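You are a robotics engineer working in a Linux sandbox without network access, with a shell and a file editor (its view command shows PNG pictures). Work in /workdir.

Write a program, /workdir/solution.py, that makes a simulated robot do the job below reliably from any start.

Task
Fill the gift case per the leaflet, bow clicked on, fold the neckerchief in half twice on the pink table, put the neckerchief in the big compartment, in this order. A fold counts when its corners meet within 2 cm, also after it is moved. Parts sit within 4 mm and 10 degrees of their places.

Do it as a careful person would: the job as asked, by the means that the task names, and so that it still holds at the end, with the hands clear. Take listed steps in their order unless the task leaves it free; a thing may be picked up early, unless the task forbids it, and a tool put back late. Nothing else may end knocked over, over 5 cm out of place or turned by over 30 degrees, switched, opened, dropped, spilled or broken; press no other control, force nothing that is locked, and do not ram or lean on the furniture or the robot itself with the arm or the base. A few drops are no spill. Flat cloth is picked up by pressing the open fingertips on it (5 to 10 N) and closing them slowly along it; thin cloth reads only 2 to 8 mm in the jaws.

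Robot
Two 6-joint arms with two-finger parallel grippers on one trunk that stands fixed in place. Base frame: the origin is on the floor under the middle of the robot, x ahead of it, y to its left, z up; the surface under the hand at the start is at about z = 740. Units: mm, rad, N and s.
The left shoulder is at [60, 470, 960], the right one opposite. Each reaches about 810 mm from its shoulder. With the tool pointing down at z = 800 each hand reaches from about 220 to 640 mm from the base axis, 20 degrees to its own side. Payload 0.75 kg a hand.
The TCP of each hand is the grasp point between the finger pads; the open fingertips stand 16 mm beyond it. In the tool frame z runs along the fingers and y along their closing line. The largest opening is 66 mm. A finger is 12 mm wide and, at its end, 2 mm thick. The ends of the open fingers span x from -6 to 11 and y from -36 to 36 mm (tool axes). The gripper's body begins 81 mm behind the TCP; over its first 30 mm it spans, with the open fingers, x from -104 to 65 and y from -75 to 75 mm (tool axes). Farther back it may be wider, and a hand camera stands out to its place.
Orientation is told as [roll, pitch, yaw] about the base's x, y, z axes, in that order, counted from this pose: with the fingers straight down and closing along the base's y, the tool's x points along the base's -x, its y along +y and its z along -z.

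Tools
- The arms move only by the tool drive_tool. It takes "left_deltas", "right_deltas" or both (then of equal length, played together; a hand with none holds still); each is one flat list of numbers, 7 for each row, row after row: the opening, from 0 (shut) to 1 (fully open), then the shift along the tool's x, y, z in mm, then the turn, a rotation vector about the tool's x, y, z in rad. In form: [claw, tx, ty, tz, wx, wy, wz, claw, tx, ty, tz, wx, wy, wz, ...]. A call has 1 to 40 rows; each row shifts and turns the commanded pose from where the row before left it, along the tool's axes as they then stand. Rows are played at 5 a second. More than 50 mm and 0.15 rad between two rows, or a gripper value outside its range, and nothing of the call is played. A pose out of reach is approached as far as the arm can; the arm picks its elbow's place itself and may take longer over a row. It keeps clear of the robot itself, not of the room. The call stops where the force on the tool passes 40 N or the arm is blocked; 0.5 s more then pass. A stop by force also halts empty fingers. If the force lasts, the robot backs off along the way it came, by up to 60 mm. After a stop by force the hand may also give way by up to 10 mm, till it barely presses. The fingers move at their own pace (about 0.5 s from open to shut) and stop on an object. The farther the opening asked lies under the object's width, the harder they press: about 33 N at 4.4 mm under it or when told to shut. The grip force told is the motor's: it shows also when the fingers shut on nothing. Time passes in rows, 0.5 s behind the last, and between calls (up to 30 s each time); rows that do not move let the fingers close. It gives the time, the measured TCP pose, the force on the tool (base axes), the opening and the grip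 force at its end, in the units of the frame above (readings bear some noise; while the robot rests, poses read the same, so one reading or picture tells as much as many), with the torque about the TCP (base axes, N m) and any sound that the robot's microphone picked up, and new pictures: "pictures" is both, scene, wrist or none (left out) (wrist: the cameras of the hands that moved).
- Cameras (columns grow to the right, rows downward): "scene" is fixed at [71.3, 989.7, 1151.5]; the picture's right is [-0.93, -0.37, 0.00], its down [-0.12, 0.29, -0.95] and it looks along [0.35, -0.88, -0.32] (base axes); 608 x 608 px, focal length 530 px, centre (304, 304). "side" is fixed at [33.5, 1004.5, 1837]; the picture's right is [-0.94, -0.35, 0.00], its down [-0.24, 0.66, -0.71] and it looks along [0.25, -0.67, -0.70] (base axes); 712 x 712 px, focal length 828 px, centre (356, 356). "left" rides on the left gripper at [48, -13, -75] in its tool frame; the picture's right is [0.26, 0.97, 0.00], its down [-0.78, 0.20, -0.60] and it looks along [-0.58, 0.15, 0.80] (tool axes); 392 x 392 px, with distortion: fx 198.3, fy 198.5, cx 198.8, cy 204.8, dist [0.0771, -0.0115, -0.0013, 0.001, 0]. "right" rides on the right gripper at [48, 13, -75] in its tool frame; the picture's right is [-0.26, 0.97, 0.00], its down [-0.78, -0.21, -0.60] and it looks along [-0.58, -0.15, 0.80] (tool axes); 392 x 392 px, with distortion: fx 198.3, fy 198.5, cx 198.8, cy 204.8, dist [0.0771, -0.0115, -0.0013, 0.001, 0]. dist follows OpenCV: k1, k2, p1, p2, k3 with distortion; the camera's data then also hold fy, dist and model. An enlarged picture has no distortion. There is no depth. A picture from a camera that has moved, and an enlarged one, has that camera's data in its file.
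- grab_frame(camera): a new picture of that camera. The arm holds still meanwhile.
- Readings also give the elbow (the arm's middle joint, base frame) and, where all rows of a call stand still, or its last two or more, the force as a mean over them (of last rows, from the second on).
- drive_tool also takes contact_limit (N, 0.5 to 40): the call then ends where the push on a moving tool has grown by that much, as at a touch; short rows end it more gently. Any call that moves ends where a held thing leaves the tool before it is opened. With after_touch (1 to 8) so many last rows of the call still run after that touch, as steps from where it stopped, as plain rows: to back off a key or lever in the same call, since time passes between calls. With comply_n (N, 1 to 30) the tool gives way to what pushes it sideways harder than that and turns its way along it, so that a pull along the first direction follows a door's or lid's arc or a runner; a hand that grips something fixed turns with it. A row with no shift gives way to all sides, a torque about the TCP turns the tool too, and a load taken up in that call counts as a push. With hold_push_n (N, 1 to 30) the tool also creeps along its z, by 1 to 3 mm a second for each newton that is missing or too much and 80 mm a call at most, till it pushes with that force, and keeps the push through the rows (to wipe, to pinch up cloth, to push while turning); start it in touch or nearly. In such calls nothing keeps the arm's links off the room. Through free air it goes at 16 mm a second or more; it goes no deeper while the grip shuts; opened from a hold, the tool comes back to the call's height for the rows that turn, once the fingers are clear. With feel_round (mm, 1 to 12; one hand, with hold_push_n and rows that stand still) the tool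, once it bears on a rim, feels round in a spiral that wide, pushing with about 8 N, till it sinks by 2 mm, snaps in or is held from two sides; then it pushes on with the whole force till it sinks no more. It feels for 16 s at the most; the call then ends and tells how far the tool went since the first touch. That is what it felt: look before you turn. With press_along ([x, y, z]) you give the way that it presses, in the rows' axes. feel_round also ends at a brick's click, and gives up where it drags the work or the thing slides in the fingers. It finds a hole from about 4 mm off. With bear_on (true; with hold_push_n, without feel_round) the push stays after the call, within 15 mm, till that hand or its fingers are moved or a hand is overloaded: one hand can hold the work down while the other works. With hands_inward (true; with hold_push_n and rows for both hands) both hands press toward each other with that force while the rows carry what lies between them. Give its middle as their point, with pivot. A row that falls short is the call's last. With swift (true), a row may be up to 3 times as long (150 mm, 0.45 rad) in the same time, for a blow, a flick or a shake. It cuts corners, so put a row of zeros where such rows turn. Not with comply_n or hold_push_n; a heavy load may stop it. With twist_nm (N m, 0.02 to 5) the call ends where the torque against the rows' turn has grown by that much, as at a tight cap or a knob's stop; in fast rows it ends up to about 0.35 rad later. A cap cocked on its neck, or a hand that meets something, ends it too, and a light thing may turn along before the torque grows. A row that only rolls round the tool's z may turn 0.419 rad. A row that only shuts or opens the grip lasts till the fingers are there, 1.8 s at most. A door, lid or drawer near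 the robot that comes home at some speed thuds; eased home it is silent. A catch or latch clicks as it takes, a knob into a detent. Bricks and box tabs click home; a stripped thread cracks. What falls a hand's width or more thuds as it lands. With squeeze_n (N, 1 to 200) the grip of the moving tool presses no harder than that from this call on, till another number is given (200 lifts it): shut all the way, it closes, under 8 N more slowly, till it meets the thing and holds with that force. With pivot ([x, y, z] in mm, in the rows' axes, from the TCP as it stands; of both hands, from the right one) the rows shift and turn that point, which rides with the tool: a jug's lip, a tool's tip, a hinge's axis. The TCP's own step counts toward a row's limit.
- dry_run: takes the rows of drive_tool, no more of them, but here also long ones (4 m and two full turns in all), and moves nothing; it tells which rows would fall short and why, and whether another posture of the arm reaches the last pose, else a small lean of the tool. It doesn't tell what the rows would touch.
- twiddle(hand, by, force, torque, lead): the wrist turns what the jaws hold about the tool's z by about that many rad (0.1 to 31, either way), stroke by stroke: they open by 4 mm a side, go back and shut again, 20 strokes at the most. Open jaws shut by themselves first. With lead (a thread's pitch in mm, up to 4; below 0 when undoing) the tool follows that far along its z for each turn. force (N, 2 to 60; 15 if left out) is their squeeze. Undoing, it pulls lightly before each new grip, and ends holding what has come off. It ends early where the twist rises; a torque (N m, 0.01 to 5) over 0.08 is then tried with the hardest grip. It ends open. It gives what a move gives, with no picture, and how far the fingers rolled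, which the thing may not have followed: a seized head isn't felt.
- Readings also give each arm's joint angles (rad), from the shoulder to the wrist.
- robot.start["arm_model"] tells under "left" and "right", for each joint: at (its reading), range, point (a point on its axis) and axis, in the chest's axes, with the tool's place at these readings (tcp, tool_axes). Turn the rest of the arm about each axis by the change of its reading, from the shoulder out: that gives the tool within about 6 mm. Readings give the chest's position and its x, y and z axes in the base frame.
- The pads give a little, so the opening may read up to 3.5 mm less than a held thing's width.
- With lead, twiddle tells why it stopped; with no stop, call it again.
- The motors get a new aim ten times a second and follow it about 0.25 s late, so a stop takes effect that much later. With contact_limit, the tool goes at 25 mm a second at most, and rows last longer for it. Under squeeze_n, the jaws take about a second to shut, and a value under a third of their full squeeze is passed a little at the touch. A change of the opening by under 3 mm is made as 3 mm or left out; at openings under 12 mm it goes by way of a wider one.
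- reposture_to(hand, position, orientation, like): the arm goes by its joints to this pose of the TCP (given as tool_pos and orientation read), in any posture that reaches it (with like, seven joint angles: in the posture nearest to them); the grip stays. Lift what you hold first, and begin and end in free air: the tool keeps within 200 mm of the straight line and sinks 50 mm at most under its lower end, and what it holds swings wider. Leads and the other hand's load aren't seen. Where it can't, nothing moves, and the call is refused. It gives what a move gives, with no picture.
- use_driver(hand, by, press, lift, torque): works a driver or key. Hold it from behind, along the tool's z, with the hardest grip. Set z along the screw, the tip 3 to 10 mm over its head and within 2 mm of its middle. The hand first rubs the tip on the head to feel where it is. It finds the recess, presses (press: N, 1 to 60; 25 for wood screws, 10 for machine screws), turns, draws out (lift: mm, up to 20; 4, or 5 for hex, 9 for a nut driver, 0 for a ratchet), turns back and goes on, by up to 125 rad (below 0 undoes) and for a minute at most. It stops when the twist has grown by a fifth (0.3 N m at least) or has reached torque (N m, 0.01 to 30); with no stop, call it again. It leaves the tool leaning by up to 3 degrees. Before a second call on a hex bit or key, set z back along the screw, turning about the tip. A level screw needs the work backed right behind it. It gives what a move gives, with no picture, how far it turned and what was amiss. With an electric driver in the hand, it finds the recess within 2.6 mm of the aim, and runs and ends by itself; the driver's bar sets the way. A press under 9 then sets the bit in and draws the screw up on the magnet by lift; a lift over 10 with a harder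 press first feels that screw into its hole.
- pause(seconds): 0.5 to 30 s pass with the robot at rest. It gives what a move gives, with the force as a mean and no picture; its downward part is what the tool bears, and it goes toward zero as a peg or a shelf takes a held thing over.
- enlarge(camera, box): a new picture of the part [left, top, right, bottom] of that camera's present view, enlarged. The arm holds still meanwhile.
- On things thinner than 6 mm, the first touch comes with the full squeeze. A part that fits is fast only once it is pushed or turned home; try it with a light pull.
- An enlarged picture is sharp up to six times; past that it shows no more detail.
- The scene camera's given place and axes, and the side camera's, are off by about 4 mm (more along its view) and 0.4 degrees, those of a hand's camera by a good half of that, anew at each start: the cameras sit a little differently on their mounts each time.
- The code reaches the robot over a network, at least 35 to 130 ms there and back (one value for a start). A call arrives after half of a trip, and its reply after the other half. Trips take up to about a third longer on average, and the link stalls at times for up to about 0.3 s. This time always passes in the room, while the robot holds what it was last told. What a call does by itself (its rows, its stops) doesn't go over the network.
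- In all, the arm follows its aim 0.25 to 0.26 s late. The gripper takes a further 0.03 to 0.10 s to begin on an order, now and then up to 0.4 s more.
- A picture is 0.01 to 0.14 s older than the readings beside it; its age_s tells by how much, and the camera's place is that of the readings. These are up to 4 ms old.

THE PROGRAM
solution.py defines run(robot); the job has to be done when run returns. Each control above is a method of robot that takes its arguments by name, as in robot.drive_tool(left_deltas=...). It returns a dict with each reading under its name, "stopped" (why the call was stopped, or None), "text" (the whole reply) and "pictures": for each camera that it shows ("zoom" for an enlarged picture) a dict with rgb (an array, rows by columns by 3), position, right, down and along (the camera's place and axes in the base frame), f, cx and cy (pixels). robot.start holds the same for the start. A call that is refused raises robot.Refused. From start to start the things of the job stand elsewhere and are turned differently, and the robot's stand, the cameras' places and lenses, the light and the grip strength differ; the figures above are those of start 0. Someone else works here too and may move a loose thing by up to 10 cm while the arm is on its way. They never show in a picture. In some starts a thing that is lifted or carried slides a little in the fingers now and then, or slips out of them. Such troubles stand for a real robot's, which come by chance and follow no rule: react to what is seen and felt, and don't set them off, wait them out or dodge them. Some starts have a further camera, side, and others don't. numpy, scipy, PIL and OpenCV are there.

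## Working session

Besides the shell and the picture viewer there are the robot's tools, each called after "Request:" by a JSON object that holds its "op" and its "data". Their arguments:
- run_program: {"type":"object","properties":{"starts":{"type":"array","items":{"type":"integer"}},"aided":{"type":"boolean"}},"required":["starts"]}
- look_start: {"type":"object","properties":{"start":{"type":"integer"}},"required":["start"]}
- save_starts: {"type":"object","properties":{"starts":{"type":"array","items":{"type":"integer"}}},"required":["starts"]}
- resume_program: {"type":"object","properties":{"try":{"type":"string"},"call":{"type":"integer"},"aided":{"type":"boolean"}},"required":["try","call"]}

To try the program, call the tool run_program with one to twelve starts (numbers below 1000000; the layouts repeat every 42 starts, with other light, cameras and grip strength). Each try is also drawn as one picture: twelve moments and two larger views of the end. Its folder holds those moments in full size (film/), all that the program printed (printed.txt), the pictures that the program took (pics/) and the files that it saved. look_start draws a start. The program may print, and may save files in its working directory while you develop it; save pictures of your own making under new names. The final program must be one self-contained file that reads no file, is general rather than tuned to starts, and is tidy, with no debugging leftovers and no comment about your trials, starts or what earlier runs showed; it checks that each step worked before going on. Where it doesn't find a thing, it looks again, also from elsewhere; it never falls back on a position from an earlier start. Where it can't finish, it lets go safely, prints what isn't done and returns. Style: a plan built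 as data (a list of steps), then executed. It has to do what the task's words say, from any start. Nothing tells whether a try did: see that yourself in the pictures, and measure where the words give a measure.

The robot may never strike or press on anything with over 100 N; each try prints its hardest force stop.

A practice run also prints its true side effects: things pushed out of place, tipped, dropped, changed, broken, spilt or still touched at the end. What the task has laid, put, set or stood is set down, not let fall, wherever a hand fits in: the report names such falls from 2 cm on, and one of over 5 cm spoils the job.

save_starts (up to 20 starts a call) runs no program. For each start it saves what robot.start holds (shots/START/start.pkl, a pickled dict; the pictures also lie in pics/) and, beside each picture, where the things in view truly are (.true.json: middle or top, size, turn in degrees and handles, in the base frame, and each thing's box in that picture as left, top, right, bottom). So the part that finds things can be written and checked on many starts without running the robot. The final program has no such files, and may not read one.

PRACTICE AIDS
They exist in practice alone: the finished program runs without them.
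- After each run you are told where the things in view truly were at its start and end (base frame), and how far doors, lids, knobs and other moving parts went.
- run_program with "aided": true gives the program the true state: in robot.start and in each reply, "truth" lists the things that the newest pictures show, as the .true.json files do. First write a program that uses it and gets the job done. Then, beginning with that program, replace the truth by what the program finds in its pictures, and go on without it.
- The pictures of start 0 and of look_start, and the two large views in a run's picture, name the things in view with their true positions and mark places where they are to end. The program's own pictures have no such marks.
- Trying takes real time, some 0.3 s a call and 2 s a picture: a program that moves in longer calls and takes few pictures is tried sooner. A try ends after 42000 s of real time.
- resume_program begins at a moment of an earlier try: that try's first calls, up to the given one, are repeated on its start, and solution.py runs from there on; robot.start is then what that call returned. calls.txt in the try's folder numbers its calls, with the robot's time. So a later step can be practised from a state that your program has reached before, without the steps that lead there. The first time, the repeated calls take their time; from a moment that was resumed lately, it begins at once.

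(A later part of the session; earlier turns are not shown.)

```bash
cd /workdir && cat src/s6_world.py src/s7_routes.py src/s8_parts.py
```

```text
# ---------------------------------------------------------------------------------------------
# The workplace as the robot knows it
# ---------------------------------------------------------------------------------------------

def surface_points(shape, spacing):
    """Points along all edges of a shape."""
    starts, ends = shape.points[shape.edges[:, 0]], shape.points[shape.edges[:, 1]]
    points = np.vstack([np.linspace(a, b, int(norm(b - a) / spacing) + 2) for a, b in zip(starts, ends)])
    return points[np.unique((points / (spacing / 2)).round(), axis=0, return_index=True)[1]]


ARM_POINTS = {link: surface_points(ARM_SHAPES[link], 18) for link in (3, 5)}
FINGER_POINTS = surface_points(fingers(20), 9)


def hand_at(tip, yaw, lean=0.0, towards=None):
    """A tool pose by its fingertips' place; with lean they point out along the heading towards."""
    towards = yaw if towards is None else towards
    return frame(tip, (0, 0, towards)) @ frame(turn=(0, -lean, 0)) @ yawed(yaw - towards) @ TOOL_DOWN @ frame(-FINGERTIP)


class World:
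    def __init__(self, robot):
        self.robot, self.belief, self.dice = robot, Belief(), np.random.default_rng(0)
        self.arms = {side: Arm(robot, self.belief, side) for side in SHOULDERS}
        self.cameras, self.balances, self.first_views = {}, {}, {}
        self.case, self.cloth, self.racks, self.parts, self.things = None, None, [], [], []
        for name, picture in robot.start["pictures"].items():
            self.add_camera(name, picture)
        self.fixed_cameras = [name for name in self.cameras if name not in self.arms]

    def add_camera(self, name, picture):
        axes = Rotation.from_matrix(np.array([picture[key] for key in ("right", "down", "along")]).T)
        pose = frame(picture["position"], axes.as_rotvec())
        if name in self.arms:
            tool = self.arms[name].tool
            camera = Node(self.belief, tool, inv(tool.pose()) @ pose, (2.5, 2, 3.5, 0.004, 0.004, 0.004), name=name)
        else:
            camera = Node(self.belief, None, pose, (6, 6, 6, 0.006, 0.006, 0.006), name=name)
        view = View(picture, camera)
        pixels = view.project(block(np.arange(230, 700, 10), np.arange(-450, 450, 10), [TABLE_Z]))
        colours = sample(view.rgb, pixels[view.shows(pixels)][None])[0]
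        pink = (abs(tint(colours) - COLOURS["table"][0]) < (0.13, 0.18, 0.6)).all(1)
        self.cameras[name] = camera
        self.balances[name] = TABLE_RGB / np.median(colours[pink], 0) if pink.sum() > 50 else np.ones(3)
        self.first_views[name] = View(picture, camera, self.balances[name], self.arm_shapes())

    def add(self, name, shape):
        return Node(self.belief, None, np.eye(4), np.zeros(6), shape, name)

    def scene(self, without=None):
        """The things on the table and the furniture, as (shape, pose)."""
        return [(TABLE, np.eye(4)), (STAND, np.eye(4))] + [(node.shape, node.pose()) for node in self.things
                                                           if node is not without]

    def arm_shapes(self):
        return [entry for arm in self.arms.values() for entry in arm.shapes()]

    def develop(self, name, picture):
        """A view in which the known things have their usual brightness."""
        view = View(picture, self.cameras[name], self.balances[name], self.arm_shapes())
        pixels = view.grid(24)
        colours, tints = cast(view, self.scene() + view.arms, pixels)[3], sample(view.tints, pixels[None])[0]
        excess = [0.0] * 10
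        for colour, weight in (("table", 4), ("cream", 2), ("rack", 1), ("wood", 1), ("purple", 1)):
            misses = tints[colours == colour] - COLOURS[colour][0]
            excess += list(misses[norm(misses[:, :2], axis=1) < 0.12, 2]) * weight
        return View(picture, view.camera, self.balances[name] * np.exp(-1.1 * np.median(excess)), view.arms)

    def picture(self, name, points=None):
        """A new view from a camera, enlarged round the given points; None if it can't show them."""
        camera, whole = self.cameras[name], self.first_views[name]
        if points is None:
            return self.develop(name, self.robot.grab_frame(camera=name)["pictures"][name])
        pixels = whole.project(apply(whole.pose @ inv(camera.pose()), points))
        if not whole.shows(pixels).any():
            return None
        pixels = np.clip(pixels, 0, whole.size)
        width = int(np.clip(np.ptp(pixels, axis=0).max() * 1.1 + 16, whole.size[0] / 6, whole.size.min()))
        corner = np.clip((pixels.min(0) + pixels.max(0) - width) / 2, 0, whole.size - width).astype(int)
        reply = self.robot.enlarge(camera=name, box=[*corner.tolist(), *(corner + width).tolist()])
        return self.develop(name, reply["pictures"]["zoom"])

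    def pictures(self, arm, points=None):
        views = [self.picture(name, points) for name in self.fixed_cameras + [arm.side]]
        return [view for view in views if view]

    def fit(self, views, node, need=0.5):
        return fit(views, node, self.scene(node), self.dice, need)

    def choose(self, node, views, guesses, enough=np.inf):
        """Keeps the best confirmed of the guesses (bonus, pose or None for the present one, spread)."""
        before = best = (UNSEEN + 0.08, self.belief.mean, self.belief.cov, node.parent, node.anchor)
        for bonus, pose, spread in guesses:
            self.belief.mean, self.belief.cov = before[1].copy(), before[2].copy()
            node.parent, node.anchor = before[3:]
            if pose is None:
                node.loosen(spread)
            else:
                node.put(None, pose, spread)
            merit = bonus + self.fit(views, node, 0)
            note("candidate", node.name, node.pose()[:3, 3], bonus, merit - bonus)  # DEV
            if merit > best[0]:
                best = (merit, self.belief.mean, self.belief.cov, node.parent, node.anchor)
            if best[0] > enough:
                break
        _, self.belief.mean, self.belief.cov, node.parent, node.anchor = best
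        return best is not before

    def identify(self, node, views, candidates, spread):
        """Puts the node at one of the candidates (score, pose), if the views confirm it."""
        guesses = [(0.5 * score - 0.05, pose, spread) for score, pose in candidates
                   if score > max(0.04, 0.5 * candidates[0][0])]
        found = self.choose(node, views, guesses)
        if found and node not in self.things:
            self.things.append(node)
        return found

    def track(self, node, views, spread, scales=(1, 4, 4, 12)):
        """Measures a node again that has likely moved by the spread, but maybe by much more."""
        return self.choose(node, views, [(-0.03 * np.log(scale), None, np.multiply(spread, scale))
                                         for scale in scales], 0.7)


# ---------------------------------------------------------------------------------------------
# Finding a way
# ---------------------------------------------------------------------------------------------

class Room:
    """What one arm has to keep clear of."""

    def __init__(self, world, arm, ignore=(), parked=False):
        self.arm = arm
        solids = [(TABLE, np.eye(4)), (STAND, np.eye(4))]
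        solids += [(node.shape, node.pose()) for node in world.things if node not in ignore and node is not arm.held]
        solids += [entry for other in world.arms.values() if other is not arm and not parked for entry in other.shapes()]
        self.solids = [(shape, inv(pose)) for shape, pose in solids]

    def gap(self, points, enough=30.0):
        gap = enough
        for shape, inverse in self.solids:
            local = apply(inverse, points)
            local = local[((local > shape.low - gap) & (local < shape.high + gap)).all(1)]
            if len(local):
                gap = min(gap, shape.distances(local).min())
        return gap

    def arm_gap(self, pose):
        frames = link_frames(self.arm.side, joints_for(self.arm.side, pose))
        return self.gap(np.vstack([apply(frames[link], points) for link, points in ARM_POINTS.items()]))


def finger_points(opening):
    return FINGER_POINTS + np.sign(FINGER_POINTS) * (0, opening / 2 - 10, 0)


def within_reach(arm, pose):
    """The pose, shifted level towards or away from the shoulder as little as it takes."""
    outwards = unit((pose[:3, 3] - LINKS[5, 2] * pose[:3, 2] - SHOULDERS[arm.side]) * (1, 1, 0))
    for shift in sorted(range(-400, 200, 5), key=abs):
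        if arm.reaches(frame(outwards * shift) @ pose):
            return frame(outwards * shift) @ pose
    raise Trouble("out of reach")


def route(arm, goal, load, height, tuck):
    """Poses that lift the load to the height, swing it over, tucked in by so many mm, and lower it."""
    def lifted(pose):
        return raised(pose, max(0, TABLE_Z + height - apply(pose, load)[:, 2].min()))

    start = arm.pose()
    ends = [within_reach(arm, lifted(pose)) for pose in (start, goal)]
    first, last = (joints_for(arm.side, pose) for pose in ends)
    count = int(max(norm(ends[1][:3, 3] - ends[0][:3, 3]) / 35, abs(last - first).max() / 0.13, tuck / 12)) + 1
    swing = []
    for share in np.arange(1, count) / count:
        pose = link_frames(arm.side, first + (last - first) * share)[-1]
        inwards = unit((SHOULDERS[arm.side] - pose[:3, 3]) * (1, 1, 0))
        swing.append(within_reach(arm, lifted(frame(inwards * tuck * np.sin(np.pi * share)) @ pose)))
    return line(start, ends[0], 22) + swing + ends[1:] + line(ends[1], goal, 18)


def travel(world, arm, goal):
    """Takes the hand to the goal, over and round whatever is in the way."""
    room, load = Room(world, arm), finger_points(max(arm.grip, arm.tool.opening))
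    if arm.held:
        load = np.r_[load, apply(arm.held.local(), surface_points(arm.held.shape, 12))]

    def clearance(pose):
        return min(room.gap(apply(pose, load)), room.arm_gap(pose))

    wanted, routes = min(14, clearance(arm.pose()) - 1, clearance(goal) - 1), []
    lowest = 0 if norm((goal - arm.pose())[:2, 3]) < 20 else 62
    for tuck, height in itertools.product((0, 70, 140), (lowest, 90, 118, 170)):
        poses = route(arm, goal, load, height, tuck)
        routes.append((min(map(clearance, poses)), poses))
        if routes[-1][0] >= wanted:
            break
    gap, poses = max(routes, key=lambda entry: entry[0])
    if gap < min(wanted, 3) - 2:
        raise Trouble("no free way for the arm")
    arm.follow([arm.tool.readings_at(pose) for pose in poses])


def park(world, arm):
    rest = hand_at(SHOULDERS[arm.side] * (1, 1.25, 1) + (250, 0, 0), 0)
    if norm(arm.pose()[:3, 3] - rest[:3, 3]) > 60:
        travel(world, arm, rest)


def make_way(world, arm):
    for other in world.arms.values():
        if other is not arm:
            park(world, other)


# ---------------------------------------------------------------------------------------------
# The parts and how they are found
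# ---------------------------------------------------------------------------------------------

QUARTER = np.pi / 2


def spins(count, span=2 * np.pi):
    return np.arange(count) * span / count


class Kind:
    """A sort of part.  It is held across its y axis, with the fingertips at one of the grips (x, z)."""

    def __init__(self, name, shape, colour, symmetry, width, grips, squeeze, rocking=0.002):
        self.name, self.shape, self.colour, self.symmetry = name, shape, colour, symmetry
        self.width, self.grips, self.squeeze = width, grips, squeeze
        self.slip = np.array([1, 0.05 + 5 * rocking, 1, rocking, 0.025 + rocking, rocking])
        self.standing = frame((0, 0, -shape.low[2])), spins(36 // symmetry, 2 * np.pi / symmetry)


LONG = Kind("long divider", LONG_DIVIDER, "ply", 2, 5, [(22, 2)], 30)
SHORT = Kind("short divider", SHORT_DIVIDER, "ply", 2, 4, [(0, 2)], 30)
GREETING = Kind("greeting card", CARD, "card", 2, 2, [(0, 3)], 30)
SOAP = Kind("soap box", Shape([(centred(38, 38, 78), "green")]), "green", 4, 38, [(0, 15)], 12)
INCENSE = Kind("incense box", Shape([(centred(38, 38, 78), "blue")]), "blue", 4, 38, [(0, 15)], 12)
ROSE = Kind("rose water bottle", bottle("rose", "gold"), "rose", 24, 24.8, [(0, 25)], 25)
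AMBER = Kind("amber oil bottle", bottle("amber", "black"), "amber", 24, 24.8, [(0, 25)], 25)
RIBBON = Kind("red bow", BOW, "red", 8, 38, [(0, -5)], 25, rocking=0.04)


# Fingertip places (ahead of the case, aside from it, height) and turns of the hand.
LOOKOUTS = ((-50, 40, 930, -0.2), (-120, -10, 865, -1.5), (40, 210, 980, -1.6), (50, 420, 990, -1.5),
            (-130, 250, 920, -1.0), (-60, 260, 980, 0.4))


def look_round(world, arm):
    """Views of this arm's half of the table; the case and the fingers in them calibrate the arm."""
    sign, case, views = np.sign(SHOULDERS[arm.side][1]), world.case.pose(), []
    make_way(world, arm)
    arm.grip = FULL_OPENING
    for x, y, z, yaw in LOOKOUTS:
        travel(world, arm, within_reach(arm, hand_at((case[0, 3] + x, case[1, 3] + sign * y, z), sign * yaw)))
        view = world.picture(arm.side)
        world.track(world.case, [view], np.zeros(6))
        world.fit([view], arm.hand)
        views.append(view.keep())
    return views


def find_case(world):
    views = [world.first_views[name] for name in world.fixed_cameras + list(world.arms)]
    world.case = world.add("gift case", CASE)
    facing_leaflet = [(np.eye(4), np.radians(np.arange(-80, 81, 10)))]
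    for _ in range(2):
        candidates = TableMap(views).find(CASE, ["cream", "wood"], facing_leaflet, 2)
        if world.identify(world.case, views[:-2], candidates * 3, on_table(20, 0.12)):
            return
        for arm in world.arms.values():
            park(world, arm)
        views = [world.picture(name) for name in world.fixed_cameras + list(world.arms)]
    raise Trouble("the gift case is not to be seen")


def free_slots(world, part):
    """The rack slots that the part can stand in, as (rack, pose in it)."""
    row = (-54, -18, 18, 54)
    shape, offsets = {LONG: (LONG_RACK, [0]), SHORT: (SHORT_RACK, row), GREETING: (SHORT_RACK, row)}.get(part.kind, (0, ()))
    taken = [other.pose() for other in world.parts if other is not part and other in world.things]
    slots = [(rack, frame((0, y, FLOOR - part.shape.low[2]))) for rack in world.racks if rack.shape is shape for y in offsets]
    return [(rack, pose) for rack, pose in slots if all(norm((rack.pose() @ pose - other)[:3, 3]) > 15 for other in taken)]


def colour_share(world, views, part, pose):
    """How much of the part's colour shows where it would be seen at that pose."""
    seen = []
    for view in views:
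        outline = Outline(view, part.shape, pose, world.scene(part) + view.arms, 60)
        if len(outline):
            inside = outline.pixels - 1.8 * outline.normals
            seen += list(view.chance(inside[None], part.kind.colour, "table")[0])
    return np.sum(seen) / (len(seen) + 10)


def find_part(world, part, table):
    """Searches the racks and the whole table top."""
    kind = part.kind
    taken = [other.pose()[:3, 3] for other in world.parts if other is not part and other in world.things]
    racked = [rack.pose() @ pose for rack, pose in free_slots(world, part)]
    racked = [(colour_share(world, table.views, part, pose) - 0.2, pose) for pose in racked]
    if racked and world.identify(part, table.views, [max(racked, key=lambda entry: entry[0])], on_table(1, 0.01)):
        return True
    loose = [(score, pose) for score, pose in table.find(kind.shape, [kind.colour], [kind.standing])
             if all(norm(pose[:2, 3] - place[:2]) > 20 for place in taken)]
    if kind.symmetry in (4, 8):
        loose += [(score, pose @ yawed(np.pi / kind.symmetry)) for score, pose in loose[:1]]
    return world.identify(part, table.views, loose, on_table(5, 1.2 / kind.symmetry if kind.symmetry > 2 else 0.08))


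def survey(world):
    world.racks, world.parts, world.things = [], [], []
    find_case(world)
    views = [world.first_views[name] for name in world.fixed_cameras]
    for side in ("right", "left"):
        views += look_round(world, world.arms[side])
    views[:len(world.fixed_cameras)] = [world.picture(name) for name in world.fixed_cameras]
    take_stock(world, views)


def search_for_parts(world):
    """Looks round again for the parts that have gone missing."""
    for side in ("left", "right"):
        missing = [part for part in world.parts if part not in world.things]
        if missing:
            views = look_round(world, world.arms[side]) + [world.picture(name) for name in world.fixed_cameras]
            table = TableMap(views, world.scene()[2:])
            for part in missing:
                find_part(world, part, table)


def take_stock(world, views):
    table = TableMap(views, world.scene()[2:])
    for name, shape, colour, yaws, spread in (("leaflet", LEAFLET, "paper", np.radians(np.arange(-40, 41, 4)), 15),
                                              ("long rack", LONG_RACK, "rack", spins(18, np.pi), 6),
                                              ("short rack", SHORT_RACK, "rack", spins(18, np.pi), 6),
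                                              ("neckerchief", CLOTH, "purple", spins(15, QUARTER), 8)):
        node = world.add(name, shape)
        if shape is CLOTH:
            world.cloth, node.layers = node, 1
        candidates = table.find(LEAFLET_FOOT if shape is LEAFLET else shape, [colour], [(np.eye(4), yaws)])
        if not world.identify(node, views, candidates, on_table(spread, 0.08)):
            note("MISSING", name)  # DEV
            continue
        if colour == "rack":
            world.racks.append(node)
        table = TableMap(views, world.scene()[2:])
        node.loosen(on_table(0.5, 0.003))
    for kind in (SOAP, INCENSE, ROSE, AMBER, RIBBON, SHORT, SHORT, SHORT, GREETING, LONG):
        part = world.add(kind.name, kind.shape)
        part.kind, part.place = kind, None
        world.parts.append(part)
        find_part(world, part, table)
    compare(world)  # DEV
```

```bash
cd /workdir && cat src/s9_assembly.py src/sz_plan.py
```

```text
# ---------------------------------------------------------------------------------------------
# Filling the case
# ---------------------------------------------------------------------------------------------

class Place:
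    """Where a part belongs in the case, or rests in another holder.

    The way in leads through the given offsets from there, with the hand stirring by so many mm
    along x and y.
    """

    def __init__(self, middle, yaw, way, stir=(0, 0), clicks=False, holder=None):
        self.local, self.way = frame(middle, (0, 0, yaw)), np.array(way, float)
        self.stir, self.clicks, self.holder, self.height = stir, clicks, holder, way[0][2] + 5

    def pose(self, world, offset=(0, 0, 0)):
        return (self.holder or world.case).pose() @ frame(offset) @ self.local

    def offsets(self):
        pace = 0.5 if any(self.stir) else 4.0
        steps = np.vstack([np.linspace(a, b, int((a - b)[2] / pace) + 2)[1:] for a, b in zip(self.way, self.way[1:])])
        angles = np.arange(len(steps) - 2)
        steps[:-2, :2] += np.c_[np.cos(angles), np.sin(angles)] * self.stir
        return steps


def strain(arm, pose, lift):
    """How awkward a pose is for the arm; infinite if it, or the pose so much higher, is out of reach."""
    lean = np.arccos(np.clip(-pose[2, 2], -1, 1))
    if lean > 1.25:
        return np.inf
    leeway = arm.leeway(pose)
    if leeway < 0.04 or not arm.reaches(raised(pose, lift)):
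        return np.inf
    return lean + 0.05 / leeway + abs(arm.tool.readings_at(pose)) @ (0, 0, 0, 0.1, 0, 0.08)


def best_turn(room, kind, pose, grasp, opening, lift):
    """Of the tool poses that the part's symmetry allows for a grasp: (cost, pose) of the best."""
    options = [pose @ yawed(angle) @ grasp for angle in spins(kind.symmetry)]
    best = np.inf, None
    for cost, option in sorted(((strain(room.arm, o, lift), o) for o in options), key=lambda entry: entry[0]):
        if cost >= best[0]:
            break
        gap = min(room.gap(apply(option, finger_points(opening)), 15), room.arm_gap(option) - 6)
        if gap > 1 and cost + 2 / gap < best[0]:
            best = cost + 2 / gap, option
    return best


def plan_grasp(world, part, start, goal, lift):
    """The best (cost, arm, tool pose) to take a part at start so that it can be set down at goal."""
    kind, best = part.kind, (np.inf, None, None)
    for arm in world.arms.values():
        room = Room(world, arm, [part], parked=True)
        for (x, z), tilt in itertools.product(kind.grips, np.radians(sorted(range(-150, 151, 5), key=abs))):
            grasp = frame((x, 0, z), (0, tilt, 0)) @ TOOL_DOWN @ frame(-FINGERTIP)
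            leans = [np.arccos(np.clip(-(pose @ grasp)[2, 2], -1, 1)) for pose in (start, goal) if pose[2, 2] > 0.9]
            if sum(leans) < best[0]:
                setting = best_turn(room, kind, goal, grasp, kind.width + 8, lift)[0]
                if setting < best[0]:
                    taking, pose = best_turn(room, kind, start, grasp, kind.width + 18, 25)
                    if setting + taking < best[0]:
                        best = setting + taking, arm, pose
    return best


def around(node, margin):
    low, high = node.shape.low - margin, node.shape.high + margin
    return apply(node.pose(), block(*zip(low, high)))


def sight_landmarks(world, arm, views):
    """Brings the case, and with it the arm's calibration, up to date."""
    world.track(world.case, views, on_table(0.8, 0.006))
    for node in world.racks + [part for part in world.parts if part.place and part.kind in (LONG, SHORT)]:
        world.fit(views, node, 0.55)
    if not arm.held:
        world.fit([view for view in views if view.camera.name == arm.side], arm.hand, 0.55)


def check_loose_parts(world, views):
    """Finds those parts again that have been moved."""
    gone = [part for part in world.parts if part in world.things and not part.parent
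            and world.fit(views, part, np.inf) < UNSEEN - 0.05]
    if gone:
        note("GONE", [part.name for part in gone])  # DEV
        world.things = [node for node in world.things if node not in gone]
        table = TableMap(views, world.scene()[2:])
        for part in gone:
            find_part(world, part, table)


def take(world, part, goal, lift):
    """Picks the part up so that it can be set down at the goal; gives the arm that holds it."""
    kind = part.kind
    cost, arm, pose = plan_grasp(world, part, part.pose(), goal, lift)
    if arm is None:
        raise Trouble("no way to grasp it")
    note("take", part.name, arm.side, cost, np.degrees(joints_for(arm.side, pose)), np.degrees(np.arccos(-pose[2, 2])))  # DEV
    grasp = inv(part.pose()) @ pose
    make_way(world, arm)
    arm.grip = kind.width + 18
    above = apply(part.pose(), part.shape.points)[:, 2].max() + 14 - apply(pose, FINGERTIP)[2]
    travel(world, arm, within_reach(arm, raised(pose, TABLE_Z + 135 - pose[2, 3])))
    views = world.pictures(arm)
    sight_landmarks(world, arm, views)
    check_loose_parts(world, views)
    if part not in world.things or norm((part.pose() @ grasp - pose)[:3, 3]) > 8:
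        raise Trouble("it has been moved")
    travel(world, arm, within_reach(arm, raised(pose, above)))
    views = world.pictures(arm, around(part, 25))
    sight_landmarks(world, arm, views)
    if not world.track(part, views, on_table(2, 0.05)):
        world.things.remove(part)
        raise Trouble("it is not where it was")
    compare(world, [part.name])  # DEV
    if norm(turn_of(inv(pose) @ part.pose() @ grasp)) > 0.2 or norm((part.pose() @ grasp - pose)[:3, 3]) > 10:
        raise Trouble("it has been moved")
    pose = part.pose() @ grasp
    arm.settle(raised(pose, above - 9), 1.6)
    arm.settle(pose, 1.5, height=1.5)
    arm.set_grip(0, squeeze_n=kind.squeeze)
    note("gripped", arm.tool.opening)  # DEV
    if abs(arm.tool.opening - kind.width + 1) > 4.5 or arm.tool.opening < 0.3:
        raise Trouble("the fingers missed it")
    held = inv(grasp)
    held[[0, 2], 3] = (inv(arm.pose()) @ part.pose())[[0, 2], 3]
    part.put(arm.tool, held, kind.slip + (0.5, 0.25, 0.5, 0.013, 0.015, 0.013))
    part.place = None
    arm.held = part
    arm.move(raised(arm.pose(), 20))
    return arm


def sight_held(world, arm, place):
    """Measures the held part and its place together."""
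    part = arm.held
    views = world.pictures(arm, np.r_[around(part, 5), apply(place.pose(world), centred(70, 70, 30))])
    sight_landmarks(world, arm, views)
    if arm.tool.opening < 0.3 or not world.track(part, views, part.kind.slip):
        raise Trouble("it is not in the hand")
    note("held", world.belief.mean[part.slots] * [1, 1, 1, 57, 57, 57])  # DEV
    compare(world, [part.name])  # DEV


def misfit(world, part, place):
    """How far the part is off its place: (shift in the place's axes, angle)."""
    pose = inv(place.pose(world)) @ part.pose()
    turns = spins(120 if part.kind.symmetry > 8 else part.kind.symmetry)
    return pose[:3, 3], min(norm(turn_of(yawed(angle) @ pose)) for angle in turns)


def insert(world, arm, place):
    """One try at leading the held part into its place; tells whether it is in."""
    part, kind = arm.held, arm.held.kind
    pose = best_turn(Room(world, arm), kind, place.pose(world), inv(part.local()), kind.width + 8, place.height)[1]
    if pose is None:
        raise Trouble("its place is out of reach")
    spin = inv(place.pose(world)) @ pose @ part.local()

    def tool_at(*offset):
        return place.pose(world, offset) @ spin @ inv(part.local())

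    def height():
        return misfit(world, part, place)[0][2]

    travel(world, arm, within_reach(arm, tool_at(0, 0, place.height + 6)))
    sight_held(world, arm, place)
    arm.settle(tool_at(*place.way[0]), point=part.local()[:3, 3])
    arm.heard = ""
    arm.follow([arm.tool.readings_at(tool_at(*offset)) for offset in place.offsets()])
    note("entered", (arm.pose() - tool_at(*place.way[-1]))[:3, 3], arm.force)  # DEV
    entered = height() < place.way[-1, 2] + 4.5
    if entered:
        sight_held(world, arm, place)
        shift, angle = misfit(world, part, place)
        note("misfit", shift, np.degrees(angle))  # DEV
        if any(place.stir):
            entered = norm(shift[:2]) < 3 and shift[2] < place.way[-1, 2] + 5 and angle * part.shape.radius < 4
        else:
            arm.settle(tool_at(0, 0, 3), 1.0, part.local()[:3, 3])
    if entered:
        arm.move(tool_at(0, 0, -1.5), step=4)
        note("down", (arm.pose() - tool_at(0, 0, 0))[:3, 3], arm.force, arm.heard)  # DEV
        entered = height() < 4
    if place.clicks:
        for force in (10, 16, 22, 28, 34):
            if entered and not arm.heard:
                arm.push(-force * UP)
                note("push", force, height(), arm.force, arm.heard)  # DEV
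        entered = bool(arm.heard)
        arm.move(raised(arm.pose(), 0.5))
    if not entered:
        note("RETRY", part.name)  # DEV
        arm.move(within_reach(arm, raised(arm.pose(), place.height - height())), step=5)
    return entered


def withdraw(arm, opening, height):
    """Opens the fingers and draws them straight up, till their tips are at that height."""
    arm.set_grip(min(opening, FULL_OPENING))
    arm.move(within_reach(arm, raised(arm.pose(), max(0, height - apply(arm.pose(), FINGER_POINTS)[:, 2].min()))))


def seat(world, arm, place):
    """Sets the held part into the place, lets go and measures where it has ended."""
    part, spread = arm.held, (1.5, 1.5, 1.5, 0.02, 0.02, 0.02)
    if not any(insert(world, arm, place) for _ in range(5)):
        raise Trouble("it does not go in")
    part.put(None, part.pose(), spread)
    arm.held = None
    withdraw(arm, part.kind.width + 9, around(part, 0)[:, 2].max() + 15)
    views = world.pictures(arm, around(part, 30))
    sight_landmarks(world, arm, views)
    if not place.holder:
        part.put(world.case, inv(world.case.pose()) @ part.pose(), np.zeros(6))
    seen = world.track(part, views, spread)
    shift, angle = misfit(world, part, place)
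    note("SEATED", part.name[:5], seen, shift, np.degrees(angle), "true", true_misfit(part, place))  # DEV
    if not seen:
        world.things.remove(part)
    elif not place.holder and norm(shift) < 3.3 and angle < 0.13:
        part.place = place


def resting_places(world, arm):
    """Free rack slots and spots on the table where the held part could be set down."""
    part, room = arm.held, Room(world, arm, parked=True)
    for rack, pose in free_slots(world, part):
        yield Place(pose[:3, 3], 0, [(0, 0, 16), (0, 0, 5)], (1.5, 1.5), holder=rack)
    ground = world.add("table", None)
    circle = turned([(r, TABLE_Z + 14) for r in np.arange(0, part.shape.high[0] + 60, 15)])
    spots = block(np.arange(290, 560, 20), world.case.pose()[1, 3] + np.arange(-300, 460, 20), [0])
    for spot in sorted(spots, key=lambda spot: abs(norm((spot - SHOULDERS[arm.side])[:2]) - 430)):
        if room.gap(circle + spot) > 10:
            for yaw in spins(8, np.pi):
                yield Place(spot + (TABLE_Z - part.shape.low[2]) * UP, yaw, [(0, 0, 16), (0, 0, 9)], holder=ground)


def let_go(world):
    """Sets down what the hands hold, and takes them clear."""
    put_cloth_down(world)
    for arm in world.arms.values():
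        part = arm.held
        if part and arm.tool.opening < max(0.3, part.kind.width - 6):
            world.things.remove(part)
            part = arm.held = None
        if part:
            room = Room(world, arm)
            for place in resting_places(world, arm):
                if best_turn(room, part.kind, place.pose(world), inv(part.local()), part.kind.width + 8, 30)[0] < 3:
                    seat(world, arm, place)
                    break
        elif arm.tip()[2] < TABLE_Z + 105:
            withdraw(arm, arm.tool.opening + 10, TABLE_Z + 110)
        if not arm.in_step and not arm.held:
            arm.resync()


def fit_part(world, kind, place):
    """Fetches a part of that kind and sets it into the place."""
    holder = next((arm for arm in world.arms.values() if arm.held), None)
    parts = [part for part in world.parts if part.kind is kind and not part.place]
    if not any(part in world.things for part in parts):
        search_for_parts(world)
    parts = [part for part in parts if part in world.things]
    if not parts:
        raise Trouble("it is not to be seen")
    part = holder.held if holder else min(parts, key=lambda part: norm(misfit(world, part, place)[0]))
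    seat(world, holder or take(world, part, place.pose(world), place.height), place)
    if not part.place:
        raise Trouble("it does not sit right")


def draw_case_near(world):
    """Where the clip is at the very end of the arm's reach, pulls the case up to 3 cm nearer."""
    card, case = next(part for part in world.parts if part.kind is GREETING), world.case.pose()
    arm = min(world.arms.values(), key=lambda a: norm(card.pose()[:3, 3] - SHOULDERS[a.side]))
    excess = norm((apply(case, (PIN_X, CLIP_Y, 0)) - arm.tool.mount.pose()[:3, 3])[:2]) - 655
    handle = np.array([-112, 103.5 * np.sign(SHOULDERS[arm.side][1]), 0])
    room, hull = Room(world, arm, [world.case], parked=True), surface_points(CASE, 15) + (0, 0, 10)
    pulls = [unit(handle) * length for length in (30, 24, 18, 12) if length < excess]
    pulls = [pull for pull in pulls if room.gap(apply(case, hull + pull)) > 7]
    grasp = hand_at(handle + (0, 0, 22), 0)
    if not pulls or not arm.reaches(case @ grasp) or room.gap(apply(case @ grasp, finger_points(24))) < 4:
        return
    make_way(world, arm)
    arm.grip = 24
    travel(world, arm, raised(case @ grasp, 30))
    arm.settle(raised(case @ grasp, 20), 2.0)
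    arm.move(case @ grasp)
    arm.set_grip(0, squeeze_n=30)
    arm.move(case @ frame(pulls[0]) @ inv(case) @ arm.pose(), step=4)
    world.case.anchor = world.case.anchor @ frame(pulls[0])
    arm.set_grip(18)
    arm.move(raised(arm.pose(), 60))
    world.track(world.case, world.pictures(arm, around(world.case, 20)), on_table(4, 0.03))
    note("PULLED", inv(case) @ world.case.pose()[:, 3])  # DEV


# ---------------------------------------------------------------------------------------------
# The plan
# ---------------------------------------------------------------------------------------------

CELL_X = -108.25
INTO_SLOTS = [(0, 0, 34), (0, 0, 21)]
ALONG_DIVIDER = [(-3, 0, 41), (-3, 0, 35), (1.4, 0, 33.5), (1.4, 0, 26), (0, 0, 21)]
INTO_CELL = [(0, 0, 42), (0, 0, 10)]
PLAN = [
    ("look round", survey, ()),
    ("draw the case near", draw_case_near, ()),
    ("long divider", fit_part, (LONG, Place((-79, 0, FLOOR + 19), QUARTER, INTO_SLOTS, (1.5, 2.5)))),
    *[("short divider", fit_part, (SHORT, Place((CELL_X, y, FLOOR + 19), 0, ALONG_DIVIDER, (0, 1.3))))
      for y in (-50, 0, 50)],
    ("incense box", fit_part, (INCENSE, Place((CELL_X, -75.5, FLOOR + 39), 0, INTO_CELL))),
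    ("soap box", fit_part, (SOAP, Place((CELL_X, 75.5, FLOOR + 39), 0, INTO_CELL))),
    ("amber oil bottle", fit_part, (AMBER, Place((CELL_X, -25, FLOOR + 45), 0, INTO_CELL))),
    ("rose water bottle", fit_part, (ROSE, Place((CELL_X, 25, FLOOR + 45), 0, INTO_CELL))),
    ("greeting card", fit_part,
     (GREETING, Place((PIN_X, CLIP_Y, RIM + 23), QUARTER, [(0, 0, 16), (0, 0, 5)], (1.5, 0)))),
    ("bow", fit_part, (RIBBON, Place((PIN_X, 0, RIM + 12), 0, [(0, 0, 11), (0, 0, 2)], (1.5, 1.5), clicks=True))),
    ("first fold", fold_cloth, (Fold(1, 34, {"left": 21, "right": 17}, (-9, -4)),)),
    ("swing the neckerchief round", swing_round, ()),
    ("second fold", fold_cloth, (Fold(2, 38, {"left": 21, "right": 26}, (-23, -8)),)),
    ("neckerchief into the big compartment", stow_cloth, ()),
    ("neckerchief clear of the walls", centre_cloth, ()),
]
TRIES = 6


def carry_out(world, name, action, arguments):
    """Repeats a step till its own checks pass; tells whether they did."""
    for _ in range(TRIES):
        try:
            let_go(world)
            action(world, *arguments)
            return True
        except (Trouble, world.robot.Refused) as trouble:
            print(f"{name}: {trouble}")
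            note("TROUBLE", trouble)  # DEV
    return False


def clear_hands(world):
    for arm in world.arms.values():
        park(world, arm)


def run(robot):
    world = World(robot)
    undone = list(itertools.dropwhile(lambda step: carry_out(world, *step), PLAN))
    carry_out(world, "take the hands clear", clear_hands, ())
    print("Not done: " + ", ".join(name for name, _, _ in undone) if undone else "All done.")
```

```bash
cd /workdir && cat src/sa_sight.py src/sb_cloth.py
```

```text
# ---------------------------------------------------------------------------------------------
# Seeing the cloth.  In its frame the next crease runs along y and an open edge lies at -y.
# ---------------------------------------------------------------------------------------------

def closed(mask, size=11):
    disc = cv2.getStructuringElement(cv2.MORPH_ELLIPSE, (size, size))
    return cv2.morphologyEx(np.uint8(mask), cv2.MORPH_CLOSE, disc) > 0


def silhouette(world, views, level):
    """The points at that level which all views take for cloth, and those of them on its rim."""
    steps, centre = np.arange(-320, 321, 2.0), world.cloth.pose()[:3, 3]
    grid = np.stack(np.meshgrid(centre[0] + steps, centre[1] + steps, [level + 2]), -1)[:, :, 0]
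    seen = free = np.zeros(grid.shape[:2], bool)
    for view in views:
        at = np.float32(view.project(grid))
        depth = np.minimum(cast(view, view.arms + world.scene(world.cloth)[1:], view.grid(130))[0], 1e4)
        depth = sample(cv2.erode(np.float32(depth.reshape(130, 130)), np.ones((3, 3))), at / view.size * 130 - 0.5)
        hidden = ~view.shows(at, 2) | (depth < 0.95 * norm(grid - view.pose[:3, 3], axis=2))
        red, blue, _ = np.moveaxis(sample(view.tints, at), -1, 0)
        purple = (blue > 0.17) & (abs(red - 0.4) < 0.24) & ~hidden
        seen, free = seen | closed(purple), free | ~closed(purple | hidden)
    _, labels, stats, _ = cv2.connectedComponentsWithStats(cv2.morphologyEx(np.uint8(seen & ~free), cv2.MORPH_OPEN, None))
    mask = closed((labels > 0) & (stats[labels, cv2.CC_STAT_AREA] > 250), 61)
    draw_silhouette(views, grid, mask, free)  # DEV
    return grid[mask], grid[mask > cv2.erode(np.uint8(mask), None)]


def edge_of(rim, axis, sign, span):
    """The line through the rim's points on one side, within a span along it: (slope, offset)."""
    rim = rim[(rim[:, 1 - axis] > span[0]) & (rim[:, 1 - axis] < span[1]) & (sign * rim[:, axis] > 0)]
    if len(rim) < 6:
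        raise Trouble("an edge of the neckerchief is hidden")
    along, out = rim[:, 1 - axis], rim[:, axis]
    edge = 0, np.median(out)
    for scale in (12, 6, 4, 4):
        edge = np.polyfit(along, out, 1, w=1 / (1 + ((out - np.polyval(edge, along)) / scale) ** 2))
    return edge


def outline_cloth(world, views):
    """Fits a rectangle to the folded cloth, by its open edge and the corners at that."""
    cloth, (area, rim) = world.cloth, silhouette(world, views, TABLE_Z)
    if len(area) < 1500:
        raise Trouble("the neckerchief is not to be seen")
    centre, size, angle = cv2.minAreaRect(np.float32(area[:, :2]))
    poses = [frame((*centre, TABLE_Z), (0, 0, np.radians(angle) + k * QUARTER)) for k in range(4)
             if size[k % 2] > 0.65 * size[1 - k % 2]]
    pose = max(poses, key=lambda option: option[:3, 0] @ cloth.pose()[:3, 0])
    x, y, _ = apply(inv(pose), area).max(0)
    pose = pose @ yawed(np.clip(edge_of(apply(inv(pose), rim), 1, -1, (22 - x, x - 22))[0], -0.2, 0.2))
    own = apply(inv(pose), rim)
    span, spot = ((14 - y, 0.3 * y), 25 - y) if cloth.layers == 2 else ((-30, 45), 0)
    xs = [np.polyval(edge_of(own, 0, sign, span), spot) for sign in (-1, 1)]
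    ys = [edge_of(own, 1, sign, (-45, 45))[1] for sign in (-1, 1)]
    cloth.put(None, pose @ frame((np.mean(xs), np.mean(ys), 0)), np.zeros(6))
    cloth.shape = sheet(np.ptp(xs), np.ptp(ys))
    note("OUTLINE", cloth.pose()[:2, 3], np.degrees(heading(cloth.pose()[:, 0])), 2 * cloth.shape.high[:2], np.array(size))  # DEV
    shares = np.ptp([xs, ys], axis=1) / (680 / cloth.layers, 170)
    if shares.min() < 0.65 or shares.max() > 1.15:
        raise Trouble("the neckerchief does not lie folded in half")


def find_spread_cloth(world, arm):
    """Measures the cloth while it still lies spread out; its x is taken to point away from the robot."""
    cloth, arm.grip = world.cloth, FULL_OPENING
    make_way(world, arm)
    if cloth in world.things:
        travel(world, arm, within_reach(arm, hand_at(cloth.pose()[:3, 3] + (-40, 0, 190), 0)))
    if cloth not in world.things or not world.track(cloth, world.pictures(arm, around(cloth, 30)), on_table(2, 0.01)):
        views = look_round(world, arm) + [world.picture(name) for name in world.fixed_cameras]
        candidates = TableMap(views, world.scene(cloth)[2:]).find(CLOTH, ["purple"], [(np.eye(4), spins(15, QUARTER))])
        if not world.identify(cloth, views, candidates, on_table(8, 0.08)):
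            raise Trouble("the neckerchief is not to be seen")
    cloth.put(None, max((cloth.pose() @ yawed(angle) for angle in spins(4)), key=lambda pose: pose[0, 0]), on_table(2, 0.01))


def views_of_cloth(world, arm):
    """Pictures of the folded cloth from above both of its sides."""
    make_way(world, arm)
    arm.grip = FULL_OPENING
    lookouts = [[world.cloth.pose() @ hand_at((0, way * y, 200), way * QUARTER, -0.25) for y in (-40, 80)]
                for way in (1, -1)]
    for pose in min(lookouts, key=lambda poses: sum(strain(arm, pose, 0) for pose in poses)):
        travel(world, arm, within_reach(arm, pose))
        yield world.picture(arm.side)


def look_at_cloth(world, arm):
    if world.cloth.layers == 1:
        find_spread_cloth(world, arm)
    else:
        outline_cloth(world, list(views_of_cloth(world, arm)))


def find_corner(world, arm, guess, way, behind=45):
    """The frame guess, shifted to the cloth's corner that points the given way (signs of x and y)."""
    own = apply(inv(guess), silhouette(world, [world.picture(arm.side)], TABLE_Z - 1)[0])[:, :2] * way
    own = own[((own > (-behind, -120)) & (own < 60)).all(1)]
    if len(own) < 40:
        raise Trouble("a corner of the neckerchief is not to be seen")
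    own = own[norm(own - own[own.sum(1).argmax()], axis=1) < 28]
    return guess @ frame((*(np.percentile(own, 98, axis=0) + 1) * way, 0))




# ---------------------------------------------------------------------------------------------
# Sliding, pinching and carrying the cloth
# ---------------------------------------------------------------------------------------------

LEANS = np.arange(0, 0.9, 0.01)


def on_top(pose, height=0.0, opening=20.0):
    """The tool pose with its lowest fingertip at that height."""
    return raised(pose, height - apply(pose, finger_points(opening))[:, 2].min())


def press_on(arm, pose, force, thickness, level=TABLE_Z):
    """Sets the fingertips on cloth of that thickness; the touch tells how high the hand truly is."""
    arm.settle(raised(pose, 6), 1.5)
    arm.move(raised(pose, thickness - 1.2), step=3)
    arm.push(-force * UP)
    arm.tool.feel_height(arm.tip(), (on_top(arm.pose(), level + thickness, arm.grip) - arm.pose())[2, 3])
    note("touch", arm.side, (arm.pose() - pose)[:3, 3], turn_of(inv(pose) @ arm.pose()) * 1e3, arm.force)  # DEV


def room_round(world, pose, enough):
    """How far the cloth at that pose would be from the other things."""
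    edges = apply(raised(pose, 2), surface_points(world.cloth.shape, 10))
    return min([enough] + [shape.distances(apply(inv(place), edges)).min() for shape, place in world.scene(world.cloth)[2:]])


def sliding_way(world, goal):
    """The cloth's poses on its way to the goal; it first backs off from what it would be pushed against."""
    start = world.cloth.pose()
    turns = [frame((-back, 0, 0)) @ start for back in (0, 20, 40, 60)]
    turn = best_of(turns, lambda turn: min(room_round(world, pose, 4) for pose in between(goal, turn, 8)), 4)
    return [start] + line(start, turn, 6) + line(turn, goal, 6, 0.04)


def slide(world, arm, goal, spot=(0, 0, 0)):
    """Moves the cloth over what it lies on, with the open fingertips pressed on a spot of it."""
    way, room = sliding_way(world, goal), Room(world, arm, [world.cloth], parked=True)

    def cost(hand):
        poses = [pose @ hand for pose in way[::6] + [goal]]
        effort = sum(strain(arm, pose, 30) for pose in poses)
        return effort if effort < np.inf and min(map(room.arm_gap, poses)) > 10 else np.inf

    hand = min((on_top(hand_at(spot, yaw, lean)) for yaw in spins(8) for lean in (0, 0.3, -0.3, 0.6, -0.6)), key=cost)
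    if cost(hand) == np.inf:
        raise Trouble("the neckerchief is out of reach")
    make_way(world, arm)
    arm.grip = FULL_OPENING
    travel(world, arm, within_reach(arm, raised(way[0] @ hand, 50)))
    press_on(arm, way[0] @ hand, 2, 0.7, goal[2, 3])
    arm.push(-2 * UP, [pose @ hand for pose in way[1:]])
    arm.move(within_reach(arm, raised(arm.pose(), 60)), step=12)
    world.cloth.put(None, goal, on_table(6, 0.08))


def smooth(world, arm, spot, tilt=0.013):
    """One fingertip holds the cloth down at the spot; the other, a little higher, strokes it out along the spot's x."""
    hand, openings = frame(turn=(0, -tilt, 0)) @ hand_at((0, 0, 0), -QUARTER), np.linspace(7, 64, 15)
    path = [spot @ frame((opening / 2, 0, tilt * opening / 2)) @ hand for opening in openings]
    make_way(world, arm)
    arm.grip = openings[0]
    travel(world, arm, raised(path[0], 40))
    press_on(arm, path[0], 3, 2, spot[2, 3])
    arm.push(-3 * UP, path, openings)
    arm.move(raised(arm.pose(), 60))


def lay_ready(world, arm, goal, point, will_do=lambda: True):
    """Slides the cloth till a point of it, given in half lengths and widths, lies at the goal."""
    cloth = world.cloth
    for _ in range(5):
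        look_at_cloth(world, arm)
        offset = frame(cloth.shape.high * (*point, 0))
        miss = inv(goal) @ cloth.pose() @ offset
        note("STAGE", miss[:2, 3], np.degrees(turn_of(miss)[2]))  # DEV
        if norm(miss[:2, 3]) < 10 and abs(turn_of(miss)[2]) < 0.08 and will_do():
            return
        slide(world, arm, goal @ inv(offset) @ yawed(-0.12 * turn_of(miss)[2]))  # it turns less than the hand
    raise Trouble("the neckerchief does not come to lie right")


def lean_into_reach(arm, pose):
    """The pose, leaned about its fingertips towards or away from the shoulder as little as it takes."""
    tip = apply(pose, FINGERTIP)
    axis = unit(np.cross(tip - SHOULDERS[arm.side], UP))
    leans = sorted(np.r_[LEANS, -LEANS[1:25]], key=abs)
    return best_of((frame(tip, axis * lean) @ frame(-tip) @ pose for lean in leans), arm.leeway, 0.07)


def carry(goals, step=10.0, learn=0.0):
    """Takes the hands to their goals together, the fingertips in straight lines."""
    for _ in range(3):
        count, paths = max(len(line(arm.pose(), goal, step)) for arm, goal in goals.items()), {}
        for arm, goal in goals.items():
            tips = between(arm.pose() @ frame(FINGERTIP), goal @ frame(FINGERTIP), count)
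            paths[arm] = [arm.tool.readings_at(lean_into_reach(arm, tip @ frame(-FINGERTIP))) for tip in tips]
        try:
            return drive(paths, {}, learn)
        except Slipped:
            note("CARRY STOP", [arm.tool.opening for arm in goals])  # DEV
            continue
    raise Trouble("the cloth keeps slipping")


class Pinch:
    """A hold on an edge of the cloth, at a frame whose x points inwards.  The hand is given in that frame."""
    OUTSIDE, FORCE = 7, 12

    def __init__(self, arm, edge, hand, opening, layers, creep=0.5):
        self.arm, self.edge, self.hand, self.opening, self.layers, self.creep = arm, edge, hand, opening, layers, creep

    def spot(self, opening=0.0):
        """Where the middle between the fingers is while they close."""
        return self.edge @ frame((self.opening / 2 - self.OUTSIDE + self.creep * (self.opening - opening) / 2, 0, 0))

    def stroke(self, opening):
        """The hand tilts as it closes, so that the outer finger stays on the table and sweeps up all layers."""
        width = max(opening, 8)
        tilt = min((1 + 0.5 * self.layers - 0.7 * width / self.opening) / width, 0.17)
        return on_top(self.spot(width) @ frame(turn=(0, -tilt, 0)) @ self.hand, TABLE_Z + 0.2, width)

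    def above(self, height):
        return raised(self.spot(self.opening) @ self.hand, height)


def holding(arm):
    return not arm.grip and arm.tool.opening > (0.5 if arm.squeeze > 1 else 1.3)


def gather(pinches):
    """Closes the fingers slowly along the table.  The robot may stop when the cloth slides past them: they go on."""
    for _ in range(4):
        opening = max(pinch.arm.tool.opening for pinch in pinches)
        openings, paths = np.r_[np.linspace(opening, 0, int(opening / 3) + 2)[1:], 0], {}
        for pinch in pinches:
            paths[pinch.arm] = [pinch.arm.bent(pinch.arm.tool.readings_at(pinch.stroke(gap)), -pinch.FORCE * UP)
                                for gap in openings]
        with contextlib.suppress(Slipped):
            return drive(paths, dict.fromkeys(paths, openings * (openings > 9)), squeeze_n=200)
    raise Trouble("the cloth keeps slipping")


def pick_up(pinches):
    """Pinches the cloth and lifts it a little.

    Of two layers the crease is taken first: that raises the loose edges, so that the other hand gets both.
    """
    for pinch in pinches:
        pinch.arm.grip = pinch.opening
        pinch.arm.move(pinch.above(28), step=15)
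        press_on(pinch.arm, pinch.stroke(pinch.opening), pinch.FORCE, 0.2)
    checkpoint(DEV["world"], "press%d" % pinches[0].layers, pinches)  # DEV
    for group in [[pinch] for pinch in pinches[::-1]] if pinches[0].layers == 2 else [pinches]:
        gather(group)
        carry({pinch.arm: pinch.spot() @ frame((0, -3 * pinch.arm.sign, 28)) @ pinch.hand for pinch in group}, 5)
        held(DEV["world"], "UP" + group[0].arm.side[0], pinches[0].edge, [pinches[0].arm])  # DEV
    for pinch in pinches:
        if not pinch.arm.in_step:
            pinch.arm.resync()
    note("TEST", [pinch.arm.side[0] for pinch in pinches], [pinch.arm.tool.opening for pinch in pinches])  # DEV


def release(arms, opening):
    """Lets the pleats go without spreading them, and draws the fingers off along their length."""
    for arm in arms:
        arm.grip = opening
    play({arm: [[opening / FULL_OPENING] + [0] * 6] * 2 for arm in arms})
    for length, step in ((25, 3), (85, 15)):
        carry({arm: arm.pose() @ frame((0, 0, -length)) for arm in arms}, step)


def put_cloth_down(world):
    """Lowers the hands that are shut on the cloth as far as there is room, and lets it go."""
    rooms = {arm: Room(world, arm, [world.cloth], parked=True) for arm in world.arms.values()
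             if not arm.grip and not arm.held}

    def has_room(arm, drop):
        pose = lean_into_reach(arm, raised(arm.pose(), -drop))
        return min(rooms[arm].gap(apply(pose, FINGER_POINTS)), rooms[arm].arm_gap(pose)) > 5

    if any(holding(arm) and arm.tool.opening < 8 for arm in rooms):
        drop = next(drop for drop in itertools.count(0, 5) if not all(has_room(arm, drop + 5) for arm in rooms))
        carry({arm: raised(arm.pose(), -drop) for arm in rooms})
        release(rooms, 16)
```

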